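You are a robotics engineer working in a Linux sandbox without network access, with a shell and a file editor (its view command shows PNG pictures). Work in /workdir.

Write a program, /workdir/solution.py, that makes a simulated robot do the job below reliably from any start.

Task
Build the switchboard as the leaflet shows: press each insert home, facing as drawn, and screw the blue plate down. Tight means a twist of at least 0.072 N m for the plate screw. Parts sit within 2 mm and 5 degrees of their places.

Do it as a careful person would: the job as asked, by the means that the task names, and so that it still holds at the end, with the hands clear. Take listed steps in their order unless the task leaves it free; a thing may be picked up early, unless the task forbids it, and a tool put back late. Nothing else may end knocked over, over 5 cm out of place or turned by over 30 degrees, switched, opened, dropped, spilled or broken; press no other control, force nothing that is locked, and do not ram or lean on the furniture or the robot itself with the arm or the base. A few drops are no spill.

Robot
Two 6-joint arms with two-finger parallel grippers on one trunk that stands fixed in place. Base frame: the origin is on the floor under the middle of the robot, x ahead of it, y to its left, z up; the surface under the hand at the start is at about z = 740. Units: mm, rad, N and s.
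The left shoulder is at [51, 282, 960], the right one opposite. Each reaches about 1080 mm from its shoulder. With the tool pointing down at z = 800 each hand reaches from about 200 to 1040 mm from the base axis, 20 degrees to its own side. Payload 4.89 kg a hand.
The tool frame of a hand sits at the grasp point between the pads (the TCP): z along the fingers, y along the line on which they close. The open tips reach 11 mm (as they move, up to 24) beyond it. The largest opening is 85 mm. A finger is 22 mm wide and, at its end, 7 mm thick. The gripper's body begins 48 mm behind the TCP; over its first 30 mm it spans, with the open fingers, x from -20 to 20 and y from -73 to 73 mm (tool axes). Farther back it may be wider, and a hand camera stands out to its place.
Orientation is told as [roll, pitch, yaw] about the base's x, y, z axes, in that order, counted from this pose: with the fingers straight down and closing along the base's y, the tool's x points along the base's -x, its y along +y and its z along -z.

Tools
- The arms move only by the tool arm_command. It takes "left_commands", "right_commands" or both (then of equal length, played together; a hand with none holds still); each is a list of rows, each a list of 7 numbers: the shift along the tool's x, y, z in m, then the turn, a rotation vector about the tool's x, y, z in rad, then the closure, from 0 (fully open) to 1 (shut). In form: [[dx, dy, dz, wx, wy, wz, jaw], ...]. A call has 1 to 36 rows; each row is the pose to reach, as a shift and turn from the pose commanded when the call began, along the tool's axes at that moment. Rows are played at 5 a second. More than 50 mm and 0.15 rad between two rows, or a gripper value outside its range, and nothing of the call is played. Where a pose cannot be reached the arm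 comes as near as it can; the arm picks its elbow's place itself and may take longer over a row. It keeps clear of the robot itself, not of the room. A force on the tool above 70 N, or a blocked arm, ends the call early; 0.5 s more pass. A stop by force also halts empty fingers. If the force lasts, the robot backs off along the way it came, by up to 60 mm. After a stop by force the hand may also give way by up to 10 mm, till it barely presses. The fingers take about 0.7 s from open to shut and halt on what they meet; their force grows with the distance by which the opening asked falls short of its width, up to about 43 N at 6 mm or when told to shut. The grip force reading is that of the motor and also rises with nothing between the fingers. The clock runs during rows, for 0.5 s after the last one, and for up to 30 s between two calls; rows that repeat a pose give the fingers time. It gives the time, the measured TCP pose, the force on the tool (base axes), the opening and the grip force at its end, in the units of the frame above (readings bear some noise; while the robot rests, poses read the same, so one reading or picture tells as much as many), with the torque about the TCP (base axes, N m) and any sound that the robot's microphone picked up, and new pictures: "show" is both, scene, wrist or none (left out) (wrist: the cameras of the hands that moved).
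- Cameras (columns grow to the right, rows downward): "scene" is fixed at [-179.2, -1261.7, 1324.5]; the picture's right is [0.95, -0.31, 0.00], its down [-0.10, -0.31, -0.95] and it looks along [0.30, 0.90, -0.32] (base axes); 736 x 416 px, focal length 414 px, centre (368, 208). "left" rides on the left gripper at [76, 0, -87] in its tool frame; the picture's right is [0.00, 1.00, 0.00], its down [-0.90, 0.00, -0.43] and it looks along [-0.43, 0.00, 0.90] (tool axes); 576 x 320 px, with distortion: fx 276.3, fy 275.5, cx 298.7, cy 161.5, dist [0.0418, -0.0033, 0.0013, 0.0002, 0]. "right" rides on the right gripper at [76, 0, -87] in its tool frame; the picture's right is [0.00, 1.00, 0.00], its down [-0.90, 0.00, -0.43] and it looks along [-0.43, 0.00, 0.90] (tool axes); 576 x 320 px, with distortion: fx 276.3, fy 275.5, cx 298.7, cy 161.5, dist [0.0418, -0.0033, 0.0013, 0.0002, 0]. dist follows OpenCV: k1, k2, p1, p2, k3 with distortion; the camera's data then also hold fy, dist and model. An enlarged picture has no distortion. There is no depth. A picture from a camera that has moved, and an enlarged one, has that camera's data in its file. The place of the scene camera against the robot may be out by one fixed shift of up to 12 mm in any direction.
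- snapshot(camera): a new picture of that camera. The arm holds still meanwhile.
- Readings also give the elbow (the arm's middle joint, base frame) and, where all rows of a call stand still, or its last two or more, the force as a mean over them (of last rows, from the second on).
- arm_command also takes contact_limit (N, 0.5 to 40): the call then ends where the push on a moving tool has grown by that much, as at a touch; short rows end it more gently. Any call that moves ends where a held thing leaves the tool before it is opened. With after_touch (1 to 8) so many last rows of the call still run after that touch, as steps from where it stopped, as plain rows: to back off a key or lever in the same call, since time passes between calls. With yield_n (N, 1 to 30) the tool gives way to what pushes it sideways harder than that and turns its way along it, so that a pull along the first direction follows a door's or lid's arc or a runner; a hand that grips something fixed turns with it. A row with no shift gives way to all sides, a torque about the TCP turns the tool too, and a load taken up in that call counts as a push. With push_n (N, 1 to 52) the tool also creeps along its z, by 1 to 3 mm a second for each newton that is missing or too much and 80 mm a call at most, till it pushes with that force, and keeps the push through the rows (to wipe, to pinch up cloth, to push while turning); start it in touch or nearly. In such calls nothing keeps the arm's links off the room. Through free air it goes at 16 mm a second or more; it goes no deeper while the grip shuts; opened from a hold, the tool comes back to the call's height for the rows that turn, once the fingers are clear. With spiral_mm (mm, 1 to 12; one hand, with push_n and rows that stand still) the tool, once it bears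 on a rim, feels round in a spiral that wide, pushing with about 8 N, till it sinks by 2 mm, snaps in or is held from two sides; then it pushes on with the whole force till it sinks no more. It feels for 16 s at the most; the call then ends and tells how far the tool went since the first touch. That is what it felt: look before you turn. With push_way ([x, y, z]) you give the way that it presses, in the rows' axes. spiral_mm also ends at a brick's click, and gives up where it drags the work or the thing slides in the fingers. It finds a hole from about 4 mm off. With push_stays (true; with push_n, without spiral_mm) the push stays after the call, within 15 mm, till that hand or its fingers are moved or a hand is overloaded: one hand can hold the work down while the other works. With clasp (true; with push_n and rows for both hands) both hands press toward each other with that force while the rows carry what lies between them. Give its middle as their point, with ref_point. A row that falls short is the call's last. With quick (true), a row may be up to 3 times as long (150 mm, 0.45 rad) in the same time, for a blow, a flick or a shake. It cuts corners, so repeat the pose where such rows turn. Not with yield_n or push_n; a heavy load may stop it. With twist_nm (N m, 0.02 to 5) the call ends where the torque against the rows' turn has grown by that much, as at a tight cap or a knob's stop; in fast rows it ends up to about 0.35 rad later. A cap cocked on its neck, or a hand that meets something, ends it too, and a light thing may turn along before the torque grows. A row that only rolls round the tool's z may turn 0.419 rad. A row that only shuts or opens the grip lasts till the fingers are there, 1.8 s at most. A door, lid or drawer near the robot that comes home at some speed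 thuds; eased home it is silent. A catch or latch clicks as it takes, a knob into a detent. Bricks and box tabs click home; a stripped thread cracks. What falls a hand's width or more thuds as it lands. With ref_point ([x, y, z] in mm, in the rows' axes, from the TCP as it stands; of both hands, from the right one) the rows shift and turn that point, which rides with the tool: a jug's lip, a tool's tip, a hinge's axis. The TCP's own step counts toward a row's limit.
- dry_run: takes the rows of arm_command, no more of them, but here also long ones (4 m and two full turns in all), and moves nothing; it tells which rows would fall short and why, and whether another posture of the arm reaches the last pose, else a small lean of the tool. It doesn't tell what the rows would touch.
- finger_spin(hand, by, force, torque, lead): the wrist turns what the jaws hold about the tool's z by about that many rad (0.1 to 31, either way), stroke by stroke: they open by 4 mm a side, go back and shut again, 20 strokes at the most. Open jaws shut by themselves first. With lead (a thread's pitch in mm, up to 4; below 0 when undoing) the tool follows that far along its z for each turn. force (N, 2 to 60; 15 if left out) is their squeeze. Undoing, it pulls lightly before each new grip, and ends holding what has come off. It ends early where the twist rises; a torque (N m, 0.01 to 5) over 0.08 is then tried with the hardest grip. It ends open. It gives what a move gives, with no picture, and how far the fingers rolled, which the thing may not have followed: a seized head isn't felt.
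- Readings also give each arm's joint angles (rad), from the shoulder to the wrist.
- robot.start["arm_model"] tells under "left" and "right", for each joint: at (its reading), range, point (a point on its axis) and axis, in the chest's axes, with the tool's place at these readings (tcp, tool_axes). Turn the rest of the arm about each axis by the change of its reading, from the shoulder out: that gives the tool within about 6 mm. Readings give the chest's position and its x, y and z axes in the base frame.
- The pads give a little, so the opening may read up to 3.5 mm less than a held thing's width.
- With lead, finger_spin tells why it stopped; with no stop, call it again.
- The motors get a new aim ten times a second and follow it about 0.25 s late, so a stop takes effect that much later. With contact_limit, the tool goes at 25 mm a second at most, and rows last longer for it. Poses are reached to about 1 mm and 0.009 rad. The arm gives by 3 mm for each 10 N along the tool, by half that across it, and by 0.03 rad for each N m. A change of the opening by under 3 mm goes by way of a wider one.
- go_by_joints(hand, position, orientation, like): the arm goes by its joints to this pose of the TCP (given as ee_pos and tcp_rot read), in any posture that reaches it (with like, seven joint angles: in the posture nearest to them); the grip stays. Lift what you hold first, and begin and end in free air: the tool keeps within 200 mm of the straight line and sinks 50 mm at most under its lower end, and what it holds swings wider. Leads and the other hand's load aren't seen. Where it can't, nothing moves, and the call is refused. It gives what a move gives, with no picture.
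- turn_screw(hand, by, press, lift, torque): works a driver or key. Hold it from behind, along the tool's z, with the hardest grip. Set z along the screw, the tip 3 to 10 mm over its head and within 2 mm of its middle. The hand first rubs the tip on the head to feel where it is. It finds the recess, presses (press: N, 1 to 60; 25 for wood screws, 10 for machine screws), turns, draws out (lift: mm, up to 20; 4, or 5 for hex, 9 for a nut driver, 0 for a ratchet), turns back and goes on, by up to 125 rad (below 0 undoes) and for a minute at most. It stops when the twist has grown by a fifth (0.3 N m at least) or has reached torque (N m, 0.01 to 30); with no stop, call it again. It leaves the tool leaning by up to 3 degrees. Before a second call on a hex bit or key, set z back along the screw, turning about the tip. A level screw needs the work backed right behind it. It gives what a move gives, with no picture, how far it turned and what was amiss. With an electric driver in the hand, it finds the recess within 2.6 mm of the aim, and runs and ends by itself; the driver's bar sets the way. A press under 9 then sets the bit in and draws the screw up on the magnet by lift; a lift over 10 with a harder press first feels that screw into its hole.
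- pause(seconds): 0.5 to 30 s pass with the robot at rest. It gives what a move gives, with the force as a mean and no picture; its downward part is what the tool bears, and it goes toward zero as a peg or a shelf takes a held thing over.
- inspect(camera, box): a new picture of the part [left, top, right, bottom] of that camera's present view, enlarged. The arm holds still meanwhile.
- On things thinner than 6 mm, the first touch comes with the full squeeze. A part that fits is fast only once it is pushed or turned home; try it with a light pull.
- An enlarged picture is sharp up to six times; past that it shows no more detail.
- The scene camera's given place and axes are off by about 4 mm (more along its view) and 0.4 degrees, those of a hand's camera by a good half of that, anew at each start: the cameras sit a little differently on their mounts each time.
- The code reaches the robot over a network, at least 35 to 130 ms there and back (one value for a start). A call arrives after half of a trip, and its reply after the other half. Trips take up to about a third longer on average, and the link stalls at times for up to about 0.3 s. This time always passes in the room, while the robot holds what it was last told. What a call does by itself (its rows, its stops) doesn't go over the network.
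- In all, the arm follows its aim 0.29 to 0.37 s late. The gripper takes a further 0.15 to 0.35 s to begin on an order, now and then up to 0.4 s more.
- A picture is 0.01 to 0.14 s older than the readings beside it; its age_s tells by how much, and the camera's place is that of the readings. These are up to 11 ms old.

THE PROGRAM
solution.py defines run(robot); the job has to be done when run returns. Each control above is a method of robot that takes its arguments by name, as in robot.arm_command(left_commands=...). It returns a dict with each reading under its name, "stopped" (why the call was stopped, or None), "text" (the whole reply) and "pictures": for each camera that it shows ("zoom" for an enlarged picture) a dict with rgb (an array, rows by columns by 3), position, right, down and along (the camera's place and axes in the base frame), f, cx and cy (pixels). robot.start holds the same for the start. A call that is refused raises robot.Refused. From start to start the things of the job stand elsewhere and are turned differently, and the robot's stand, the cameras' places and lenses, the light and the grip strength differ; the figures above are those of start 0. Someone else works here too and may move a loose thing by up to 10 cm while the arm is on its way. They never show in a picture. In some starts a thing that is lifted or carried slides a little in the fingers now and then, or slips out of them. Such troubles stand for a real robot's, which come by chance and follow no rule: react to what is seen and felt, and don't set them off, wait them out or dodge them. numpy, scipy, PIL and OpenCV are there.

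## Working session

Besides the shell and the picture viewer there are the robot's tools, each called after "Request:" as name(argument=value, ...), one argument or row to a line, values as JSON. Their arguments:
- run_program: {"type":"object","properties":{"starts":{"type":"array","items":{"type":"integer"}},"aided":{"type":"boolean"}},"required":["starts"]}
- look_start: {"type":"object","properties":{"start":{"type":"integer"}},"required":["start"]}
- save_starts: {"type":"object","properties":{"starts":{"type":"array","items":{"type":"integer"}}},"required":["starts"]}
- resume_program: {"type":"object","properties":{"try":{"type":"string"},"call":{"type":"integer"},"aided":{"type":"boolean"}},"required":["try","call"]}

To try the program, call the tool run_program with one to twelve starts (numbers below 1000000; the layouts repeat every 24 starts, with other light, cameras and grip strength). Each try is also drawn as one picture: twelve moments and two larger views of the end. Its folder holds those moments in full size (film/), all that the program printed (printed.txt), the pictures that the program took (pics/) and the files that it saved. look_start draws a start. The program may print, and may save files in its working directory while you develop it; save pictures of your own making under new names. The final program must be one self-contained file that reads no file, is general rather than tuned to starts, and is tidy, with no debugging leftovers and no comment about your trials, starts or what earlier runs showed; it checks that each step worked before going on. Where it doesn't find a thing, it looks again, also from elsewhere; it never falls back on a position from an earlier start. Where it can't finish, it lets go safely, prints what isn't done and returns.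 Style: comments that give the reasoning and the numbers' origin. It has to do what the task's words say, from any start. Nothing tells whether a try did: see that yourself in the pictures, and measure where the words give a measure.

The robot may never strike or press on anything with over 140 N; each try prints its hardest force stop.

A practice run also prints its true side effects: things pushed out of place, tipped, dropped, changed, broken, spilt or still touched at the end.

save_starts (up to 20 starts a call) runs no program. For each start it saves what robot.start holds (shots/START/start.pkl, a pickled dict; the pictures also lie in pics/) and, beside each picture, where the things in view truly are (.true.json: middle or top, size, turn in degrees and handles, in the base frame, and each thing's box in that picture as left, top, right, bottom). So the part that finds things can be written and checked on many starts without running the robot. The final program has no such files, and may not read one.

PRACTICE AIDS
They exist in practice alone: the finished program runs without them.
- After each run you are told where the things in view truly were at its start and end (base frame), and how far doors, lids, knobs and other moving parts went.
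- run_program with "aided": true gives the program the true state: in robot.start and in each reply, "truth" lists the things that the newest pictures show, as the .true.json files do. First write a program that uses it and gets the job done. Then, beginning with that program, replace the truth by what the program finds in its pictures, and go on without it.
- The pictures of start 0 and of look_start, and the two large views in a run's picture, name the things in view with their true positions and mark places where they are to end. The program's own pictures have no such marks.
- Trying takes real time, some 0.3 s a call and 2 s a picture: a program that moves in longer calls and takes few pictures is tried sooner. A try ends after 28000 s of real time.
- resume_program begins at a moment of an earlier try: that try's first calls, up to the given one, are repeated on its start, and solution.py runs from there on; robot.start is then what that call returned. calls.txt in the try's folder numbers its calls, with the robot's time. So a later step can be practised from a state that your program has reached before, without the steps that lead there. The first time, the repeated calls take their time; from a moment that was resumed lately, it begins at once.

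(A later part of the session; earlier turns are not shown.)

```bash
cd /workdir && for s in 5 13 8; do echo == $s; grep -v "  fit\|< servo\|< push 8" runs/029_start$s/out.txt | sed -n '/use screwdriver/,$p' | cut -c1-190 | sed 's/(0.0 0.0.*//' | head -56; done
```

```text
== 5
  204 > use screwdriver  
  204  < plan screwdriver [Plan(0.00 right None w26  seat
  204  > pick Plan(3.73 right screwdriver(818.4 -441.6 745.2 y-11.5 t86.4) w26 [694.1 -417.3 766.9 y169 l0.79] seat
  211     rec [v35] screwdriver (819.8 -442.0 745.1 y-11.4 t86.4) d [ 1.6  0.2 -0. ] 0.3 g0.76
  223   < grip 0 -> None tq0.02 [694.6 -420.5 767.4 y177 l0.80] F[0.8 0.3 1.4] w27.2  
  224   < comes_up right -> True 
  227  > find_tip right [-114.  -66.   37.]
  236   > check_driver right
  236   < track_board [v39] -> True (808.9 -52.6 740.4 y-97.4 t0.0)
  254  K () 5.5 tip[3.  1.5 5.5] F[-0.8 -2.1  7.4] tw-0.024   swing -0.88 [(177.0, 775.0)] [ 72.8  -2.4 105. ] (808.5 -51.2 740.4 y-97.3 t0.0)
  266  K () 5.7 tip[3.  0.9 5.7] F[-1.2 -2.9  7.4] tw0.033   swing -0.88 [(79.0, 775.0)] [ 73.6  -3.3 104.2] (808.8 -50.3 740.4 y-97.3 t0.0)
  278  K () 5.8 tip[2.5 0.4 5.8] F[-0.9 -3.1  8. ] tw-0.004   swing -0.88 [(-10.0, 775.0)] [ 74.7  -3.3 103.2] (809.0 -46.9 740.4 y-97.3 t0.0)
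  290  K () 5.9 tip[2.4 0.1 5.9] F[ 0.1 -3.7  7.2] tw0.085   swing -0.88 [(-98.0, 775.0)] [ 75.5  -3.1 102.4] (808.8 -43.9 740.4 y-97.3 t0.0)
  302  K () 6.0 tip[2.5 0.6 6. ] F[-1.9 -2.8  7.3] tw0.027   swing -0.88 [(170.0, 775.0)] [ 77.1  -3.3 100.8] (808.6 -42.2 740.4 y-97.2 t0.0)
  315  K () 6.2 tip[2.8 1.  6.2] F[-1.  -2.5  7. ] tw0.009   swing -0.88 [(170.0, 775.0)] [78.7 -2.8 99.3] (807.2 -39.5 740.4 y-97.2 t0.0)
  327  K () 6.7 tip[2.6 0.1 6.7] F[ 0.3 -1.   6.8] tw-0.014   swing -0.87 [(169.0, 775.0)] [80.8 -2.4 97. ] (806.4 -36.0 740.4 y-97.2 t0.0)
  340  K () 7.0 tip[2.7 0.7 7. ] F[-1.  -2.6  8.1] tw0.033   swing -0.88 [(169.0, 775.0)] [83.  -2.6 94.5] (805.9 -34.0 740.4 y-97.2 t0.0)
  353  K () 7.4 tip[ 2.5 -0.2  7.4] F[-1.4 -1.2  7.4] tw0.010   swing -0.88 [(170.0, 775.0)] [85.5 -2.6 91.3] (805.7 -32.4 740.4 y-97.2 t0.0)
  366  K () 7.8 tip[ 2.  -0.2  7.8] F[ 0.5 -0.1  6.9] tw-0.021   swing -0.88 [(171.0, 775.0)] [88.  -2.7 88. ] (805.7 -32.4 740.4 y-97.2 t0.0)
  379  K () 8.3 tip[ 2.5 -0.3  8.4] F[-0.8 -1.   6.2] tw0.022   swing -0.88 [(170.0, 775.0)] [91.2 -2.5 83.3] (805.7 -32.4 740.4 y-97.2 t0.0)
  392  K () 8.8 tip[2.5 0.5 9.1] F[ 0.6 -0.7  5.6] tw0.011   swing -0.88 [] [94.8 -1.9 77.2] (805.7 -32.4 740.4 y-97.2 t0.0)
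  404  K () 9.6 tip[5.7 0.6 9.6] F[-0.6  0.6  7.6] tw0.001   swing -0.87 [] [98.6 -2.2 69.4] (805.7 -32.4 740.4 y-97.2 t0.0)
The screwdriver: its tip does not show where it should be; trying again.
  408  > recover
  408   > set_down right (677.2 -240.0 745.8 y180.0 t86.6)
  415    < check_hold right -> None [ 98.6  -2.2  69.4  98.4  -1.7 150.5]
  422    < push 3 10 -> None tq-0.01 [793.8 -239.8 773.5 y-1 l0.36] F[0.6 0.3 2.4] w26.1  
  425    < push 3 10 -> None tq-0.03 [793.8 -239.8 773.5 y-1 l0.36] F[-0.7 -0.1  3.2] w26.1  
  428    < grip 34.00 -> None tq0.00 [793.6 -239.9 773.1 y-1 l0.35] F[-0.2 -0.1  0.4] w34.4  
  432  < plan screwdriver [Plan(0.00 right None w26  seat
  432  > pick Plan(9.31 right screwdriver(677.0 -239.8 745.8 y180.0 t86.6) w33 [826.9 -239.8 771.0 y-0 l0.01] spot(597.2 -240.0 745.8 y180.0 t86.6))
  434     rec [v56] screwdriver (671.9 -240.0 745.8 y178.7 t86.6) d [-5.1 -2.6 -0. ] 1.3 g0.74
  442   < grip 0 -> None tq-0.02 [822.2 -243.8 770.8 y-1 l0.01] F[ 0.2 -0.5 -0.6] w33.1  
  444   < comes_up right -> True 
  444  > set_down right (597.2 -240.0 745.8 y180.0 t86.6)
  446   < check_hold right -> None [ 150.4    1.    26.6 -122.4   -0.6 -131.4]
  453   < push 3 10 -> None tq0.00 [748.3 -239.6 770.9 y1 l0.01] F[ 0.4 -0.3  3.2] w33.1  
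  456   < push 3 10 -> None tq-0.01 [748.2 -239.6 770.9 y1 l0.01] F[-0.7  0.   2.5] w33.1  
  458   < grip 41.00 -> None tq-0.04 [747.6 -239.5 771.0 y1 l0.01] F[-0.7 -0.5  0.2] w41.1  
  461 ! use the work with the screwdriver failed again and again
Stopped: the work with the screwdriver failed again and again.  Not put in: screwdriver.  Screws tight: 0 of 4.
  461 > recover
== 13
  234 > use screwdriver  
  234  < plan screwdriver [Plan(0.00 right None w26  seat
  234  > pick Plan(1.84 right screwdriver(779.6 -614.9 744.9 y0.1 t86.2) w26 [653.1 -616.7 767.2 y-179 l0.78] seat
  241     rec [v35] screwdriver (780.0 -615.0 744.9 y0.6 t86.2) d [ 0.4  0.3 -0. ] 0.3 g0.79
  250   < grip 0 -> None tq0.04 [653.1 -616.3 766.9 y-180 l0.79] F[0.3 0.6 0.2] w27.1  
  252   < comes_up right -> True 
  254  > find_tip right [114.  66.  37.]
  262   > check_driver right
  262   < track_board [v39] -> True (712.8 -238.5 739.7 y-91.9 t0.0)
  282  K () 5.8 tip[0.6 0.1 5.8] F[-0.6 -0.5  7.2] tw0.023   swing -0.88 [(149.0, 775.0)] [ 73.9  -0.5 105. ] (713.3 -236.8 739.7 y-91.9 t0.0)
  295  K () 5.9 tip[ 0.2 -0.2  5.9] F[-0.1  0.3  8.2] tw0.008   swing -0.87 [(53.0, 775.0)] [ 74.6  -0.7 104.4] (713.3 -236.9 739.7 y-92.0 t0.0)
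  307  K () 5.6 tip[ 0.5 -0.1  5.6] F[ 0.1 -0.9  6.8] tw-0.001   swing -0.88 [(-36.0, 775.0)] [ 75.1  -0.7 104. ] (713.5 -236.8 739.7 y-92.0 t0.0)
  319  K () 5.6 tip[-0.1  0.1  5.6] F[-1.6 -0.3  8.1] tw0.010   swing -0.88 [(-127.0, 775.0)] [ 75.7  -0.4 103.4] (713.3 -236.4 739.7 y-92.1 t0.0)
  330  K () 6.1 tip[ 0.2 -1.   6.1] F[-1.9  0.1  9. ] tw0.039   swing -0.88 [(146.0, 775.0)] [ 76.5  -0.8 102.6] (713.6 -236.4 739.7 y-92.2 t0.0)
  344  K () 5.9 tip[-0.3 -0.5  5.9] F[0.2 0.7 5.2] tw0.050   swing -0.87 [(54.0, 774.0)] [ 78.   -0.3 101.2] (713.5 -236.8 739.7 y-92.2 t0.0)
  356  K () 6.2 tip[ 0.1 -0.5  6.2] F[-1.2  0.4  7.1] tw0.007   swing -0.88 [(-35.0, 774.0)] [ 78.8  -0.3 100.4] (713.9 -237.3 739.7 y-92.3 t0.0)
  368  K () 6.3 tip[-0.5 -0.3  6.3] F[-1.1  2.2  6.8] tw-0.005   swing -0.88 [(-122.0, 774.0)] [80.3  0.3 98.8] (713.6 -237.3 739.7 y-92.3 t0.0)
  382  K () 6.3 tip[-0.4 -0.7  6.3] F[-1.   1.8  7.2] tw-0.001   swing -0.88 [(-126.0, 774.0)] [81.4  0.1 97.7] (713.6 -237.8 739.7 y-92.3 t0.0)
  394  K () 6.8 tip[ 0.5 -0.5  6.8] F[-2.2  0.8  9. ] tw-0.007   swing -0.88 [(-128.0, 774.0)] [82.8 -0.4 96.1] (713.9 -238.2 739.7 y-92.4 t0.0)
  406  K () 7.1 tip[-0.3 -0.7  7.1] F[-1.5  1.5  8.5] tw0.028   swing -0.88 [(-127.0, 774.0)] [84.6  0.1 94.1] (713.8 -238.3 739.7 y-92.4 t0.0)
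  419  K () 7.5 tip[-0.4 -1.   7.5] F[-1.6  1.5  5.3] tw0.030   swing -0.88 [(-127.0, 774.0)] [86.2 -0.1 92.1] (713.4 -239.0 739.7 y-92.4 t0.0)
  431  K () 7.9 tip[-0.1 -1.1  7.9] F[0.2 3.1 8.1] tw0.021   swing -0.88 [(-130.0, 774.0)] [89.   0.2 88.3] (713.5 -239.1 739.7 y-92.4 t0.0)
  444  K () 8.6 tip[-0.1 -1.3  8.6] F[1.7 3.3 4. ] tw-0.003   swing -0.87 [(-131.0, 774.0)] [92.5  0.4 83.3] (713.9 -239.1 739.7 y-92.4 t0.0)
  455  K () 9.1 tip[ 4.2 -3.8  9.3] F[1.8 6.1 8.1] tw0.016   swing -0.88 [] [95.8  0.2 77.7] (714.5 -239.1 739.7 y-92.4 t0.0)
  468  K () 9.5 tip[-4.2 -1.7  9.6] F[-0.4  5.8  6.3] tw0.026   swing -0.88 [] [97.8 -1.7 73.7] (714.5 -239.1 739.7 y-92.4 t0.0)
The screwdriver: its tip does not show where it should be; trying again.
  472  > recover
  472   > set_down right (771.0 -268.6 745.8 y150.0 t86.6)
  481    < check_hold right -> None [ 97.8  -1.7  73.7  94.6  -1.5 152.5]
  494    < push 3 10 -> None tq0.03 [872.0 -327.8 782.4 y-31 l0.40] F[ 0.8 -0.7  2.1] w26.2  
  497    < grip 34.00 -> None tq0.00 [872.3 -327.7 781.4 y-31 l0.39] F[-0.3  0.3 -0.6] w34.5  
  501  < plan screwdriver [Plan(0.00 right None w26  seat
  501  > pick Plan(9.33 right screwdriver(769.3 -268.0 745.8 y150.0 t86.6) w33 [899.1 -343.0 771.0 y-30 l0.01] spot(757.2 -280.0 745.8 y180.0 t86.6))
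  504     rec [v59] screwdriver (766.4 -263.9 745.8 y149.1 t86.6) d [-3.7  2.8 -0. ] 0.9 g0.61
  514   < grip 0 -> None tq0.01 [896.1 -342.1 770.9 y-31 l0.01] F[-0.3 -1.2 -0.3] w32.0  
  516   < comes_up right -> True 
  516  > set_down right (757.2 -280.0 745.8 y180.0 t86.6)
  521   < check_hold right -> None [ 149.8    0.7   32.7 -122.6   -0.2 -131.6]
  528   < push 3 10 -> None tq-0.02 [907.0 -280.5 770.8 y-0 l0.02] F[-0.4  0.3  2.8] w32.0  
  531   < push 3 10 -> None tq-0.02 [907.2 -280.8 771.2 y-0 l0.02] F[-0.2  0.3  0.6] w32.0  
  534   < push 3 10 -> None tq-0.01 [907.0 -280.8 770.8 y-0 l0.02] F[0.8 0.7 2.1] w31.8  
  536   < grip 41.00 -> None tq0.00 [906.9 -281.0 769.9 y-0 l0.01] F[ 0.8  0.1 -0.4] w41.0  
  538 ! use the work with the screwdriver failed again and again
Stopped: the work with the screwdriver failed again and again.  Not put in: screw, screwdriver.  Screws tight: 0 of 4.
  538 > recover
== 8
  235 > use screwdriver  
  235  < plan screwdriver [Plan(0.00 right None w26  seat
  235  > pick Plan(1.83 right screwdriver(724.4 -540.5 744.7 y1.4 t86.2) w26 [597.9 -544.0 767.0 y-178 l0.78] seat
  242     rec [v35] screwdriver (724.4 -541.0 744.7 y1.4 t86.2) d [ 0.  -0.2 -0. ] 0.2 g0.79
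  252   < grip 0 -> None tq-0.01 [598.0 -544.1 767.1 y-178 l0.79] F[0.1 0.2 0.6] w27.3  
  253   < comes_up right -> True 
  256  > find_tip right [114.  66.  37.]
  264   > check_driver right
  264   < track_board [v39] -> True (683.2 -191.1 739.1 y-90.1 t0.0)
  283  K () 5.4 tip[1.2 1.4 5.4] F[ 0.7 -0.2  7.6] tw0.004   swing -0.88 [(-129.0, 775.0)] [ 72.2   1.4 107.2] (683.9 -189.9 739.1 y-90.2 t0.0)
  296  K () 5.6 tip[1.8 0.9 5.6] F[-1.7 -0.5  7.6] tw-0.012   swing -0.88 [(142.0, 775.0)] [ 71.4   0.6 107.9] (684.6 -189.7 739.1 y-90.4 t0.0)
  308  K () 5.5 tip[1.  0.6 5.5] F[-1.  -1.2  6.6] tw0.006   swing -0.88 [(52.0, 775.0)] [ 71.6   0.2 107.7] (684.3 -189.7 739.1 y-90.5 t0.0)
  320  K () 5.5 tip[ 0.3 -0.3  5.5] F[0.2 0.3 8.1] tw0.014   swing -0.88 [(-37.0, 775.0)] [ 72.1   0.5 107.3] (684.4 -189.6 739.1 y-90.6 t0.0)
  333  K () 5.6 tip[0.  0.5 5.6] F[ 1.  -0.1  6.3] tw0.021   swing -0.88 [(-128.0, 775.0)] [ 72.2   1.1 107.2] (684.2 -189.6 739.1 y-90.6 t0.0)
  346  K () 5.3 tip[0.7 0.9 5.3] F[ 0.4 -0.6  5.3] tw-0.037   swing -0.88 [(142.0, 774.0)] [ 72.4   0.9 107.1] (684.3 -189.7 739.1 y-90.7 t0.0)
  359  K () 5.3 tip[0.3 0.5 5.3] F[-1.3 -0.6  7.6] tw0.051   swing -0.88 [(52.0, 774.0)] [ 72.8   1.2 106.7] (684.2 -189.4 739.1 y-90.7 t0.0)
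  371  K () 5.0 tip[-0.2 -0.4  5. ] F[-0.5  1.6  8.7] tw0.004   swing -0.88 [(-38.0, 774.0)] [ 73.8   1.3 105.8] (684.1 -189.6 739.1 y-90.8 t0.0)
  385  K () 5.2 tip[-0.8  0.2  5.2] F[1.3 0.1 7.8] tw0.006   swing -0.88 [(-128.0, 774.0)] [ 74.3   2.  105.3] (683.8 -189.5 739.1 y-90.9 t0.0)
  397  K () 5.1 tip[-0.7 -0.1  5.1] F[0.6 1.6 8.2] tw-0.046   swing -0.88 [(142.0, 774.0)] [ 75.2   1.7 104.5] (683.6 -190.0 739.1 y-90.9 t0.0)
  411  K () 5.2 tip[-0.3  0.5  5.2] F[-1.   0.1  8.4] tw0.009   swing -0.88 [(52.0, 773.0)] [ 75.6   1.5 104.1] (683.8 -189.6 739.1 y-91.0 t0.0)
  424  K () 5.0 tip[-0.8 -0.4  5. ] F[0.5 1.5 6. ] tw-0.004   swing -0.88 [(-38.0, 773.0)] [ 76.9   1.5 102.9] (683.7 -189.9 739.1 y-91.0 t0.0)
  435  K () 5.1 tip[0.5 0.6 5.1] F[-1.6  1.3  8.4] tw-0.011   swing -0.88 [(-128.0, 773.0)] [ 77.7   1.2 102.1] (683.3 -190.4 739.1 y-91.1 t0.0)
  448  K () 5.0 tip[0.6 0.2 5. ] F[0.4 0.7 6.1] tw0.007   swing -0.88 [(142.0, 773.0)] [79.9  0.5 99.9] (683.3 -190.5 739.1 y-91.1 t0.0)
  459  K () 5.0 tip[ 0.6 -0.7  5. ] F[1.7 0.8 7.4] tw-0.027   swing -0.88 [(52.0, 773.0)] [81.7  1.1 97.9] (683.4 -190.2 739.1 y-91.2 t0.0)
  472  K () 5.1 tip[0.1 0.4 5.1] F[0.7 0.3 7.7] tw-0.012   swing -0.88 [(-38.0, 773.0)] [83.2  1.3 96.2] (682.6 -191.1 739.1 y-91.2 t0.0)
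  485  K () 5.3 tip[0.8 1.2 5.3] F[-0.5 -0.3  6.5] tw0.031   swing -0.88 [(-128.0, 772.0)] [84.4  1.1 94.8] (682.3 -191.3 739.1 y-91.3 t0.0)
  498  K () 5.5 tip[ 0.9 -0.1  5.5] F[-0.4  2.   6.7] tw0.025   swing -0.87 [(140.0, 772.0)] [87.5  0.7 90.8] (681.7 -191.8 739.1 y-91.3 t0.0)
  510  K () 5.8 tip[ 0.4 -0.4  5.8] F[0.6 0.5 6.3] tw-0.003   swing -0.87 [(50.0, 772.0)] [89.8  0.9 87.6] (681.0 -192.2 739.1 y-91.4 t0.0)
  522  K () 5.8 tip[ 1.8 -1.   5.8] F[2.5 2.8 5.1] tw-0.054   swing -0.88 [(-41.0, 772.0)] [92.5  1.2 83.5] (680.3 -192.2 739.1 y-91.4 t0.0)
  536  K () -6.1 tip[ 1.9 -0.8 -6.1] F[ 0.4  0.4 -0.4] tw-0.049 : the torque grew by  swing -0.28 [(-51.0, 772.0)] [96.8  0.8 75.9] (678.6 -193.1 739.1 y-91.4 t0.0)
  547  K () -0.8 tip[-0.9  2.  -0.8] F[0.2 0.2 0.1] tw0.026  the torque grew by   swing 0.09 [(-51.0, 772.0)] [95.   0.4 79.3] (678.3 -193.1 739.1 y-91.5 t0.0)
  558  K () -6.8 tip[-0.1  2.5 -6.8] F[-0.9  0.7 -0.8] tw-0.033 : the torque grew by  swing -0.28 [(-51.0, 772.0)] [94.6  0.4 80. ] (678.3 -193.5 739.1 y-91.6 t0.0)
  568  K (0.2, 8) -21.9 tip[ -0.4   0.8 -21.9] F[ 1.7 -0.6 -0.4] tw-0.037   swing -0.87 [(-52.0, 772.0)] [94.4  0.6 80.4] (678.2 -193.5 739.1 y-91.7 t0.0)
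  581  K (0.2, 8) -33.4 tip[ -1.3   1.8 -33.4] F[ 2.9 -1.   2.3] tw0.024   swing -0.88 [(-52.0, 772.0)] [92.5  1.  83.5] (678.2 -193.5 739.1 y-91.7 t0.0)
  595  K (0.3, 8) -33.2 tip[ -3.2   2.3 -33.2] F[1.  0.9 8. ] tw0.018   swing -0.89 [(-52.0, 772.0)] [90.3  0.8 86.9] (678.2 -193.5 739.1 y-91.7 t0.0)
  605  < push 15 6 -> None tq0.00 [731.2 -327.4 883.0 y60 l0.95] F[-0.5 -0.6  0. ] w26.6  
  609  K (0.3, 15) -36.8 tip[ -4.8   2.5 -36.8] F[-0.4  2.8 12. ] tw0.059   swing -0.88 [(-52.0, 772.0)] [87.8  1.  90.4] (678.2 -193.5 739.1 y-91.7 t0.0)
The screwdriver: its tip does not show where it should be; trying again.
  614  > recover
  614   > set_down right (637.2 -400.0 745.8 y180.0 t86.6)
  619    ! check_hold it has swung in the fingers
  619   ! set_down it has swung in the fingers
While getting clear: it has swung in the fingers
  619   > set_down right (557.2 -400.0 745.8 y180.0 t86.6)
  622    < check_hold right -> None [  64.9    1.3  114.4  -55.7   -0.6 -171.1]
  636    < push 3 10 -> None tq0.00 [687.2 -398.3 773.1 y0 l0.87] F[-0.4 -0.3 -0.5] w26.2  
  638    < push 3 10 -> None tq0.03 [687.3 -398.3 773.1 y0 l0.87] F[-0.2 -0.8  0.1] w26.2  
  641    < push 3 10 -> None tq-0.02 [687.3 -398.3 773.1 y0 l0.87] F[-0.5 -0.7  2.8] w26.2  
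  644    < grip 34.00 -> None tq-0.01 [687.3 -398.3 773.2 y0 l0.87] F[-0.5  0.1 -0.4] w33.9  
  648  < plan screwdriver [Plan(0.00 right None w26  seat
  648  > pick Plan(1.59 right screwdriver(557.9 -397.4 745.8 y180.0 t86.6) w26 [684.6 -397.4 767.2 y-0 l0.79] seat
  654     rec [v71] screwdriver (554.0 -393.1 745.8 y178.2 t86.6) d [-4.  1. -0.] 1.8 g0.79
  664   < grip 0 -> None tq-0.03 [680.4 -396.9 767.9 y-1 l0.80] F[ 0.1 -0.6  0.5] w26.9  
  666   < comes_up right -> True 
  669  > find_tip right [114.  66.  37.]
  673   > check_driver right
```

```bash
cd /workdir; wc -l src/*.py dev/*.py | tail -70; cat src/10_basics.py src/20_shapes.py
```

```text
   271 src/40_arm.py
   271 src/42_place.py
   198 src/45_plan.py
   393 src/50_job.py
  2068 dev/S.py
    59 dev/core1.py
    44 dev/dbg.py
    21 dev/fast.py
    37 dev/lib0.py
    18 dev/m1.py
    18 dev/m2.py
    59 dev/m3.py
    33 dev/m4.py
    10 dev/mont.py
   404 dev/old50.py
    16 dev/skip.py
     5 dev/sub.py
    20 dev/t1.py
    20 dev/t10.py
     9 dev/t11.py
    15 dev/t12.py
    20 dev/t13.py
    16 dev/t14.py
    13 dev/t15.py
    25 dev/t16.py
    20 dev/t17.py
    11 dev/t18.py
    20 dev/t19.py
    17 dev/t2.py
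    22 dev/t20.py
    11 dev/t21.py
    21 dev/t22.py
    25 dev/t23.py
    17 dev/t24.py
    22 dev/t25.py
    21 dev/t26.py
    22 dev/t27.py
    10 dev/t28.py
    18 dev/t29.py
    20 dev/t3.py
    16 dev/t30.py
    15 dev/t31.py
     7 dev/t4.py
    11 dev/t5.py
    39 dev/t6.py
    11 dev/t7.py
    16 dev/t8.py
    19 dev/t9.py
     8 dev/v1.py
    12 dev/v2.py
    82 dev/wrap.py
    14 dev/x1.py
    64 dev/x10.py
    51 dev/x11.py
    20 dev/x2.py
    22 dev/x3.py
    64 dev/x4.py
    43 dev/x4h.py
    35 dev/x5.py
    85 dev/x6.py
    61 dev/x7.py
    54 dev/x8.py
    24 dev/x9.py
    73 dev/xa.py
    52 dev/xb.py
    34 dev/xc.py
    44 dev/xd.py
    37 dev/xe.py
    37 dev/xf.py
  6281 total
"""Builds the switchboard of the leaflet: twelve inserts, the blue plate and its four screws.

Units are mm, rad, N and s.  A pose is a 4 x 4 matrix.  A thing's own frame has its origin in
the middle of its underside, z up, and y toward the side that the leaflet draws at the top.
"""
import collections
import functools
import itertools
import math

import cv2
import numpy as np
from scipy.ndimage import gaussian_filter1d
from scipy.optimize import least_squares
from scipy.spatial.transform import Rotation

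TABLE = 740.0                                   # height of the bench, as the task gives it
UP = np.array([0.0, 0.0, 1.0])


# ------------------------------------------------------------------------------------ poses

def shift(x=0.0, y=0.0, z=0.0):
    pose = np.eye(4)
    pose[:3, 3] = x, y, z
    return pose


def turn(x=0.0, y=0.0, z=0.0):
    """The turn by a rotation vector."""
    pose = np.eye(4)
    pose[:3, :3] = cv2.Rodrigues(np.array([x, y, z], float))[0]
    return pose


def inverse(pose):
    return np.linalg.inv(pose)


def carry(pose, points):
    return np.asarray(points, float) @ pose[:3, :3].T + pose[:3, 3]


def rotation_of(pose):
    return Rotation.from_matrix(pose[:3, :3]).as_rotvec()


def yaw_of(pose):
    return math.atan2(-pose[0, 1], pose[1, 1])


def wrap(angle):
    return (angle + math.pi) % (2 * math.pi) - math.pi


def norm(vector):
    return float(np.linalg.norm(vector))


def gap(a, b):
    """Distance and angle between two poses."""
    return norm(a[:3, 3] - b[:3, 3]), norm(rotation_of(inverse(a) @ b))


def on_table(x, y, yaw=0.0):
    return shift(x, y, TABLE) @ turn(z=yaw)


DOWN = np.diag([-1.0, 1.0, -1.0, 1.0])          # the tool with roll, pitch and yaw at 0


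# ----------------------------------------------------------------------------------- shapes

# Colours as a camera shows them, as a share of the bare bench's colour.
BENCH = (1.0, 1.0, 1.0)
CREAM = (1.07, 1.06, 1.02)
WHITE = (1.07, 1.07, 1.08)
BLACK = (0.27, 0.26, 0.28)
HOLE = (0.2, 0.19, 0.19)
GREY = (0.46, 0.46, 0.52)
STEEL = (0.55, 0.55, 0.57)
RED = (0.9, 0.35, 0.35)
GREEN = (0.35, 0.79, 0.42)
BLUE = (0.42, 0.52, 0.88)
SKY = (0.39, 0.72, 0.98)
WOOD = (0.64, 0.44, 0.35)
BRASS = (1.1, 0.9, 0.4)
ORANGE = (1.3, 0.72, 0.45)
SHAFT = (1.3, 1.3, 1.3)
SIDE_LIGHT = 0.69                               # an upright face against one that looks up


class Shape:
    """A thing as coloured blocks and upright rods, with points along their edges."""

    def __init__(self, name, size, spacing=2.5, facings=1):
        self.name, self.size = name, np.array(size, float)
        self.spacing = spacing                  # between edge points
        self.facings = facings                  # 2 if it looks the same after half a turn
        self.blocks, self.rods = np.zeros((0, 9)), np.zeros((0, 8))
        self.points, self.tangents = np.zeros((0, 3)), np.zeros((0, 3))

    def add_edge(self, points, tangents):
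        self.points = np.vstack([self.points, points])
        self.tangents = np.vstack([self.tangents, np.broadcast_to(tangents, points.shape)])

    def block(self, x, y, width, length, bottom, top, colour, edges=True):
        low = np.array([x - width / 2, y - length / 2, bottom])
        high = np.array([x + width / 2, y + length / 2, top])
        self.blocks = np.vstack([self.blocks, [*low, *high, *colour]])
        flat = top - bottom < 0.5               # a print has one outline, not two
        for axis in range((2 if flat else 3) if edges else 0):
            count = max(4 if flat else 1, round((high - low)[axis] / self.spacing))
            ends = [(low[k],) if k == axis else (top,) if flat and k == 2 else (low[k], high[k])
                    for k in range(3)]
            for start in itertools.product(*ends):
                steps = (np.arange(count) + 0.5) / count * (high - low)[axis]
                self.add_edge(start + np.outer(steps, np.eye(3)[axis]), np.eye(3)[axis])
        return self

    def rod(self, x, y, radius, bottom, top, colour):
        self.rods = np.vstack([self.rods, [x, y, radius, bottom, top, *colour]])
        angle = np.linspace(0, 2 * math.pi, max(12, round(7 * radius / self.spacing)), False)
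        c, s = np.cos(angle), np.sin(angle)
        for z in (top,) if top - bottom < 0.5 else (bottom, top):
            self.add_edge(np.c_[x + radius * c, y + radius * s, z + 0 * c], np.c_[-s, c, 0 * c])
        return self

    def merge(self, part, offset):
        """Takes in another shape, shifted by offset."""
        x, y, z = offset
        self.blocks = np.vstack([self.blocks, part.blocks + [x, y, z, x, y, z, 0, 0, 0]])
        self.rods = np.vstack([self.rods, part.rods + [x, y, 0, z, z, 0, 0, 0]])
        self.add_edge(part.points + offset, part.tangents)

    def boxes(self):
        """The lowest and the highest corner of each block and rod."""
        return np.reshape([*self.blocks[:, :6], *([x - r, y - r, low, x + r, y + r, top]
                                                  for x, y, r, low, top in self.rods[:, :5])],
                          (-1, 2, 3))

    def outline(self, eye):
        """Edge points and their directions, with the flanks of the rods as seen from eye."""
        points, tangents = [self.points], [self.tangents]
        for x, y, radius, bottom, top in self.rods[:, :5]:
            distance = math.hypot(eye[0] - x, eye[1] - y)
            if top - bottom > 2 and distance > 2 * radius:
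                z = np.arange(bottom + 0.8, top - 0.5, self.spacing / 2)
                for side in (-1, 1):
                    a = math.atan2(eye[1] - y, eye[0] - x) + side * math.acos(radius / distance)
                    points.append(np.outer(z, UP) + [x + radius * math.cos(a),
                                                     y + radius * math.sin(a), 0])
                    tangents.append(np.tile(UP, (len(z), 1)))
        return np.vstack(points), np.vstack(tangents)

    def cast(self, eye, rays, up):
        """How far each ray (own frame) goes till it meets the thing, and the colour there."""
        rays = np.where(abs(rays) < 1e-9, 1e-9, rays)
        depths, lights = [], []
        if len(self.blocks):
            enter, leave, rise = -np.inf, np.inf, 0.0
            for axis in range(3):
                a = (self.blocks[:, axis] - eye[axis]) / rays[:, axis, None]
                b = (self.blocks[:, axis + 3] - eye[axis]) / rays[:, axis, None]
                near = np.minimum(a, b)
                rise = np.where(near > enter, -np.sign(rays[:, axis, None]) * up[axis], rise)
                enter, leave = np.maximum(enter, near), np.minimum(leave, np.maximum(a, b))
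            depths.append(np.where((enter < leave) & (enter > 0), enter, np.inf))
            lights.append(rise)
        if len(self.rods):
            x, y, radius, bottom, top = self.rods[:, :5].T
            dx, dy, dz = rays.T[:, :, None]
            level = dx * dx + dy * dy
            abreast = ((x - eye[0]) * dx + (y - eye[1]) * dy) / level
            inside = abreast ** 2 - ((x - eye[0]) ** 2 + (y - eye[1]) ** 2 - radius ** 2) / level
            half = np.sqrt(np.maximum(inside, 0))
            a, b = (bottom - eye[2]) / dz, (top - eye[2]) / dz
            enter = np.maximum(abreast - half, np.minimum(a, b))
            leave = np.minimum(abreast + half, np.maximum(a, b))
            depths.append(np.where((enter < leave) & (enter > 0), enter, np.inf))
            lights.append(np.where(enter > abreast - half, -np.sign(dz) * up[2], 0.0))
        depths, lights = np.hstack(depths), np.hstack(lights)
        first, index = depths.argmin(1), np.arange(len(rays))
        light = SIDE_LIGHT + (1 - SIDE_LIGHT) * np.clip(lights[index, first], 0, 1)
        colours = np.vstack([self.blocks[:, 6:], self.rods[:, 5:]])
        return depths[index, first], colours[first] * light[:, None]


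def middle(shape, pose):
    return carry(pose, [0, 0, shape.size[2] / 2])


def corners(shape, pose):
    half = shape.size / 2
    return carry(pose, list(itertools.product((-half[0], half[0]), (-half[1], half[1]),
                                              (0, shape.size[2]))))


# All sizes below were measured in enlarged pictures taken from several sides.
WIDE, NARROW = 44.6, 21.6                       # an insert's footprint: WIDE long, either across
FOOT, CAP = 14.0, 30.0                          # tops of its dark foot and of its cap
PRINT = 0.002                                   # thickness given to a print or a painted hole


def insert_shape(name, width, height, colour, facings=1):
    shape = Shape(name, (width, WIDE, height), facings=facings)
    shape.block(0, 0, width, WIDE, 0, FOOT, BLACK)
    return shape.block(0, 0, width, WIDE, FOOT, CAP, colour) if colour else shape


def socket_shape():
    shape = insert_shape("socket", WIDE, CAP, CREAM)
    for x, y, radius in (0, 10.8, 3.8), (-9.4, -9.5, 2.85), (9.4, -9.5, 2.85):
        shape.rod(x, y, radius, CAP, CAP + PRINT, HOLE)
    return shape


def regulator_shape():
    shape = insert_shape("regulator", WIDE, 39, CREAM).rod(0, 0, 11.2, CAP, 39, GREY)
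    return shape.block(0, 5.6, 3.0, 10.0, 39, 39 + PRINT, WHITE)


def switch_shape(name, colour, mark):
    # The rocker slopes, so only the top of its raised end is modelled, for the mark.
    shape = insert_shape(name, NARROW, 34, colour)
    shape.block(0, 12, 18, 12, 33, 33.2, colour, False)
    return shape.block(0, 13, 12, 5, 33.2, 33.2 + PRINT, mark)


def lamp_shape():
    return insert_shape("pilot lamp", NARROW, 32, CREAM, 2).block(0, 0, 13, 26, CAP, 31.6, GREEN)


def outlet_shape():
    shape = insert_shape("charging outlet", NARROW, CAP, BLACK, 2)
    for y in -10, 10:
        shape.block(0, y, 14, 6.5, CAP, CAP + PRINT, WHITE)
        shape.block(0, y, 12.4, 4.8, CAP, CAP + 2 * PRINT, BLACK, False)
        shape.block(0, y, 11, 2, CAP, CAP + 3 * PRINT, BLUE, False)
    return shape


FUSE_FLOOR = 18.0                               # the floor of the fuse base's pocket


def fuse_base_shape():
    shape = insert_shape("fuse base", NARROW, CAP, None, 2)
    shape.block(0, 0, NARROW, WIDE, FOOT, FUSE_FLOOR, CREAM)
    shape.block(0, 0, 15, 33, FUSE_FLOOR, FUSE_FLOOR + PRINT, np.multiply(CREAM, 0.64), False)
    for side in -1, 1:
        shape.block(side * 9.1, 0, 3.4, WIDE, FUSE_FLOOR, CAP, CREAM)
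        shape.block(0, side * 19.35, NARROW, 5.9, FUSE_FLOOR, CAP, CREAM)
    return shape


def bridge_shape():
    shape = Shape("fuse bridge", (14, 32, 24), 2.0, 2).block(0, 0, 13.8, 31.8, 0, 24, WHITE)
    return shape.block(0, 0, 5, 26, 24, 24 + PRINT, BLUE)


SHANK, HEAD = 16.0, 4.3                         # lengths of an M5 plate screw


def screw_shape():
    shape = Shape("screw", (9, 9, SHANK + HEAD), 1.2)      # its head mirrors the bench
    shape.rod(0, 0, 2.4, 0.9, SHANK, STEEL).rod(0, 0, 4.5, SHANK, SHANK + HEAD - 0.8, BENCH)
    shape.rod(0, 0, 3.7, SHANK + HEAD - 0.4, SHANK + HEAD, WHITE)
    return shape.rod(0, 0, 2.85, SHANK + HEAD, SHANK + HEAD + PRINT, STEEL)


BIT = 15.7                                      # the length of the screwdriver's black tip


def driver_shape():
    """The screwdriver, standing on its tip.  Its bright shaft mirrors whatever is round it."""
    shape, bottom = Shape("screwdriver", (33, 33, 206), 3.0), 0.0
    for top, radius, colour in (
            (1.0, 1.0, BLACK), (2.0, 1.8, BLACK), (BIT, 2.6, BLACK), (102.5, 2.9, SHAFT),
            (105, 9.5, ORANGE), (127, 12.8, ORANGE), (133, 13.1, BLACK), (139, 14.4, BLACK),
            (147, 15.6, BLACK), (190, 16.5, BLACK), (198, 15.8, ORANGE), (203, 12.0, ORANGE),
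            (206, 6.5, ORANGE)):
        shape.rod(0, 0, radius, bottom, top, colour)
        bottom = top
    return shape


RIM, FLOOR, BAY_TOP = 34.0, 14.0, 25.0          # heights in the base: frame, bay floor, bay walls
ROW = 34.0                                      # the two rows lie at y = +ROW and -ROW
WIDE_BAYS = [(x, ROW) for x in (-78, -26, 26, 78)]
NARROW_BAYS = [(x, -ROW) for x in range(-87, 88, 29)]
HOLES = [(-114, -66), (114, 66), (114, -66), (-114, 66)]        # crosswise, as one tightens them


def base_shape():
    shape = Shape("base", (244, 148, RIM), 5.0)
    shape.block(0, 0, 212, 122, 0, FLOOR, BLACK, False)
    for side in -1, 1:
        shape.block(0, side * 67.5, 244, 13, 0, RIM, WOOD)
        shape.block(side * 114, 0, 16, 148, 0, RIM, WOOD)
    for x, y in HOLES:
        shape.rod(x, y, 2.4, RIM, RIM + PRINT, HOLE)
    for bays, width in (WIDE_BAYS, WIDE), (NARROW_BAYS, NARROW):
        row = bays[0][1]
        for side in -1, 1:
            for x, _ in bays:
                shape.block(x, row + side * 11, width, 3.9, FLOOR, FLOOR + PRINT, BRASS)
            shape.block(0, row + side * 24, 204, 3, FLOOR, BAY_TOP, BLACK, False)
        pitch = bays[1][0] - bays[0][0]
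        for x in np.arange(len(bays) + 1) * pitch + bays[0][0] - pitch / 2:
            shape.block(x, row, pitch - width - 0.6, 45, FLOOR, BAY_TOP - 1, BLACK, False)
    return shape


SHEET, RIB, RIB_TOP = 3.0, 7.0, 12.0            # the plate's thickness; its rib's width and top


def plate_shape():
    shape = Shape("plate", (244, 148, RIB_TOP), 5.0)
    shape.block(0, 0, 240, 21.6, 0, SHEET, SKY).block(0, 0, 150, RIB, SHEET, RIB_TOP, SKY)
    for side in -1, 1:
        shape.block(0, side * 65.6, 244, 16.8, 0, SHEET, SKY)
    for bays, window in (WIDE_BAYS, 46.4), (NARROW_BAYS, 23.4):
        sides = [-122] + [x + k * window / 2 for x, _ in bays for k in (-1, 1)] + [122]
        for left, right in zip(sides[::2], sides[1::2]):
            shape.block((left + right) / 2, bays[0][1], right - left, 68, 0, SHEET, SKY)
    for x, y in HOLES:
        shape.rod(x, y, 2.9, SHEET, SHEET + PRINT, (0.6, 0.6, 0.6))
    return shape


SOCKET, REGULATOR, FUSE_BASE = socket_shape(), regulator_shape(), fuse_base_shape()
MAIN_SWITCH = switch_shape("main switch", RED, WHITE)
SWITCH = switch_shape("cream switch", CREAM, RED)
LAMP, OUTLET, BRIDGE, SCREW = lamp_shape(), outlet_shape(), bridge_shape(), screw_shape()
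BASE, PLATE, DRIVER = base_shape(), plate_shape(), driver_shape()

# The leaflet's steps 2 to 6 in their order: each insert with its seat in the base's frame.
INSERTS = [(shape, shift(*bay, FLOOR)) for shape, bay in zip(
    [SOCKET, SOCKET, SOCKET, REGULATOR,
     FUSE_BASE, MAIN_SWITCH, SWITCH, SWITCH, SWITCH, LAMP, OUTLET], WIDE_BAYS + NARROW_BAYS)]
INSERTS.append((BRIDGE, shift(*NARROW_BAYS[0], FLOOR + FUSE_FLOOR)))


def tip_depth(opening):
    """How far the finger tips reach beyond the TCP (felt on the bench at these openings)."""
    return float(np.interp(opening, [0, 13, 25, 42, 55, 68, 85],
                           [23.9, 24.2, 24.0, 22.2, 19.8, 16.8, 10.9]))


def finger_shape(opening):
    """The fingers and their links in the tool's frame, for what they hide in a picture."""
    shape, tip = Shape("fingers", (40, 240, 0)), tip_depth(opening)
    # Each piece: from and to (back from the tip), its width, and how far it stands out.
    for front, back, width, out in ((-0.5, 20, 23, 8), (20, 38, 24, 15), (38, 55, 28, 31),
                                    (55, 80, 40, 33)):
        for side in -1, 1:
            shape.block(0, side * (opening + out - 1) / 2, width, out + 1, tip - back,
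                        tip - front, BLACK, False)
    return shape
```

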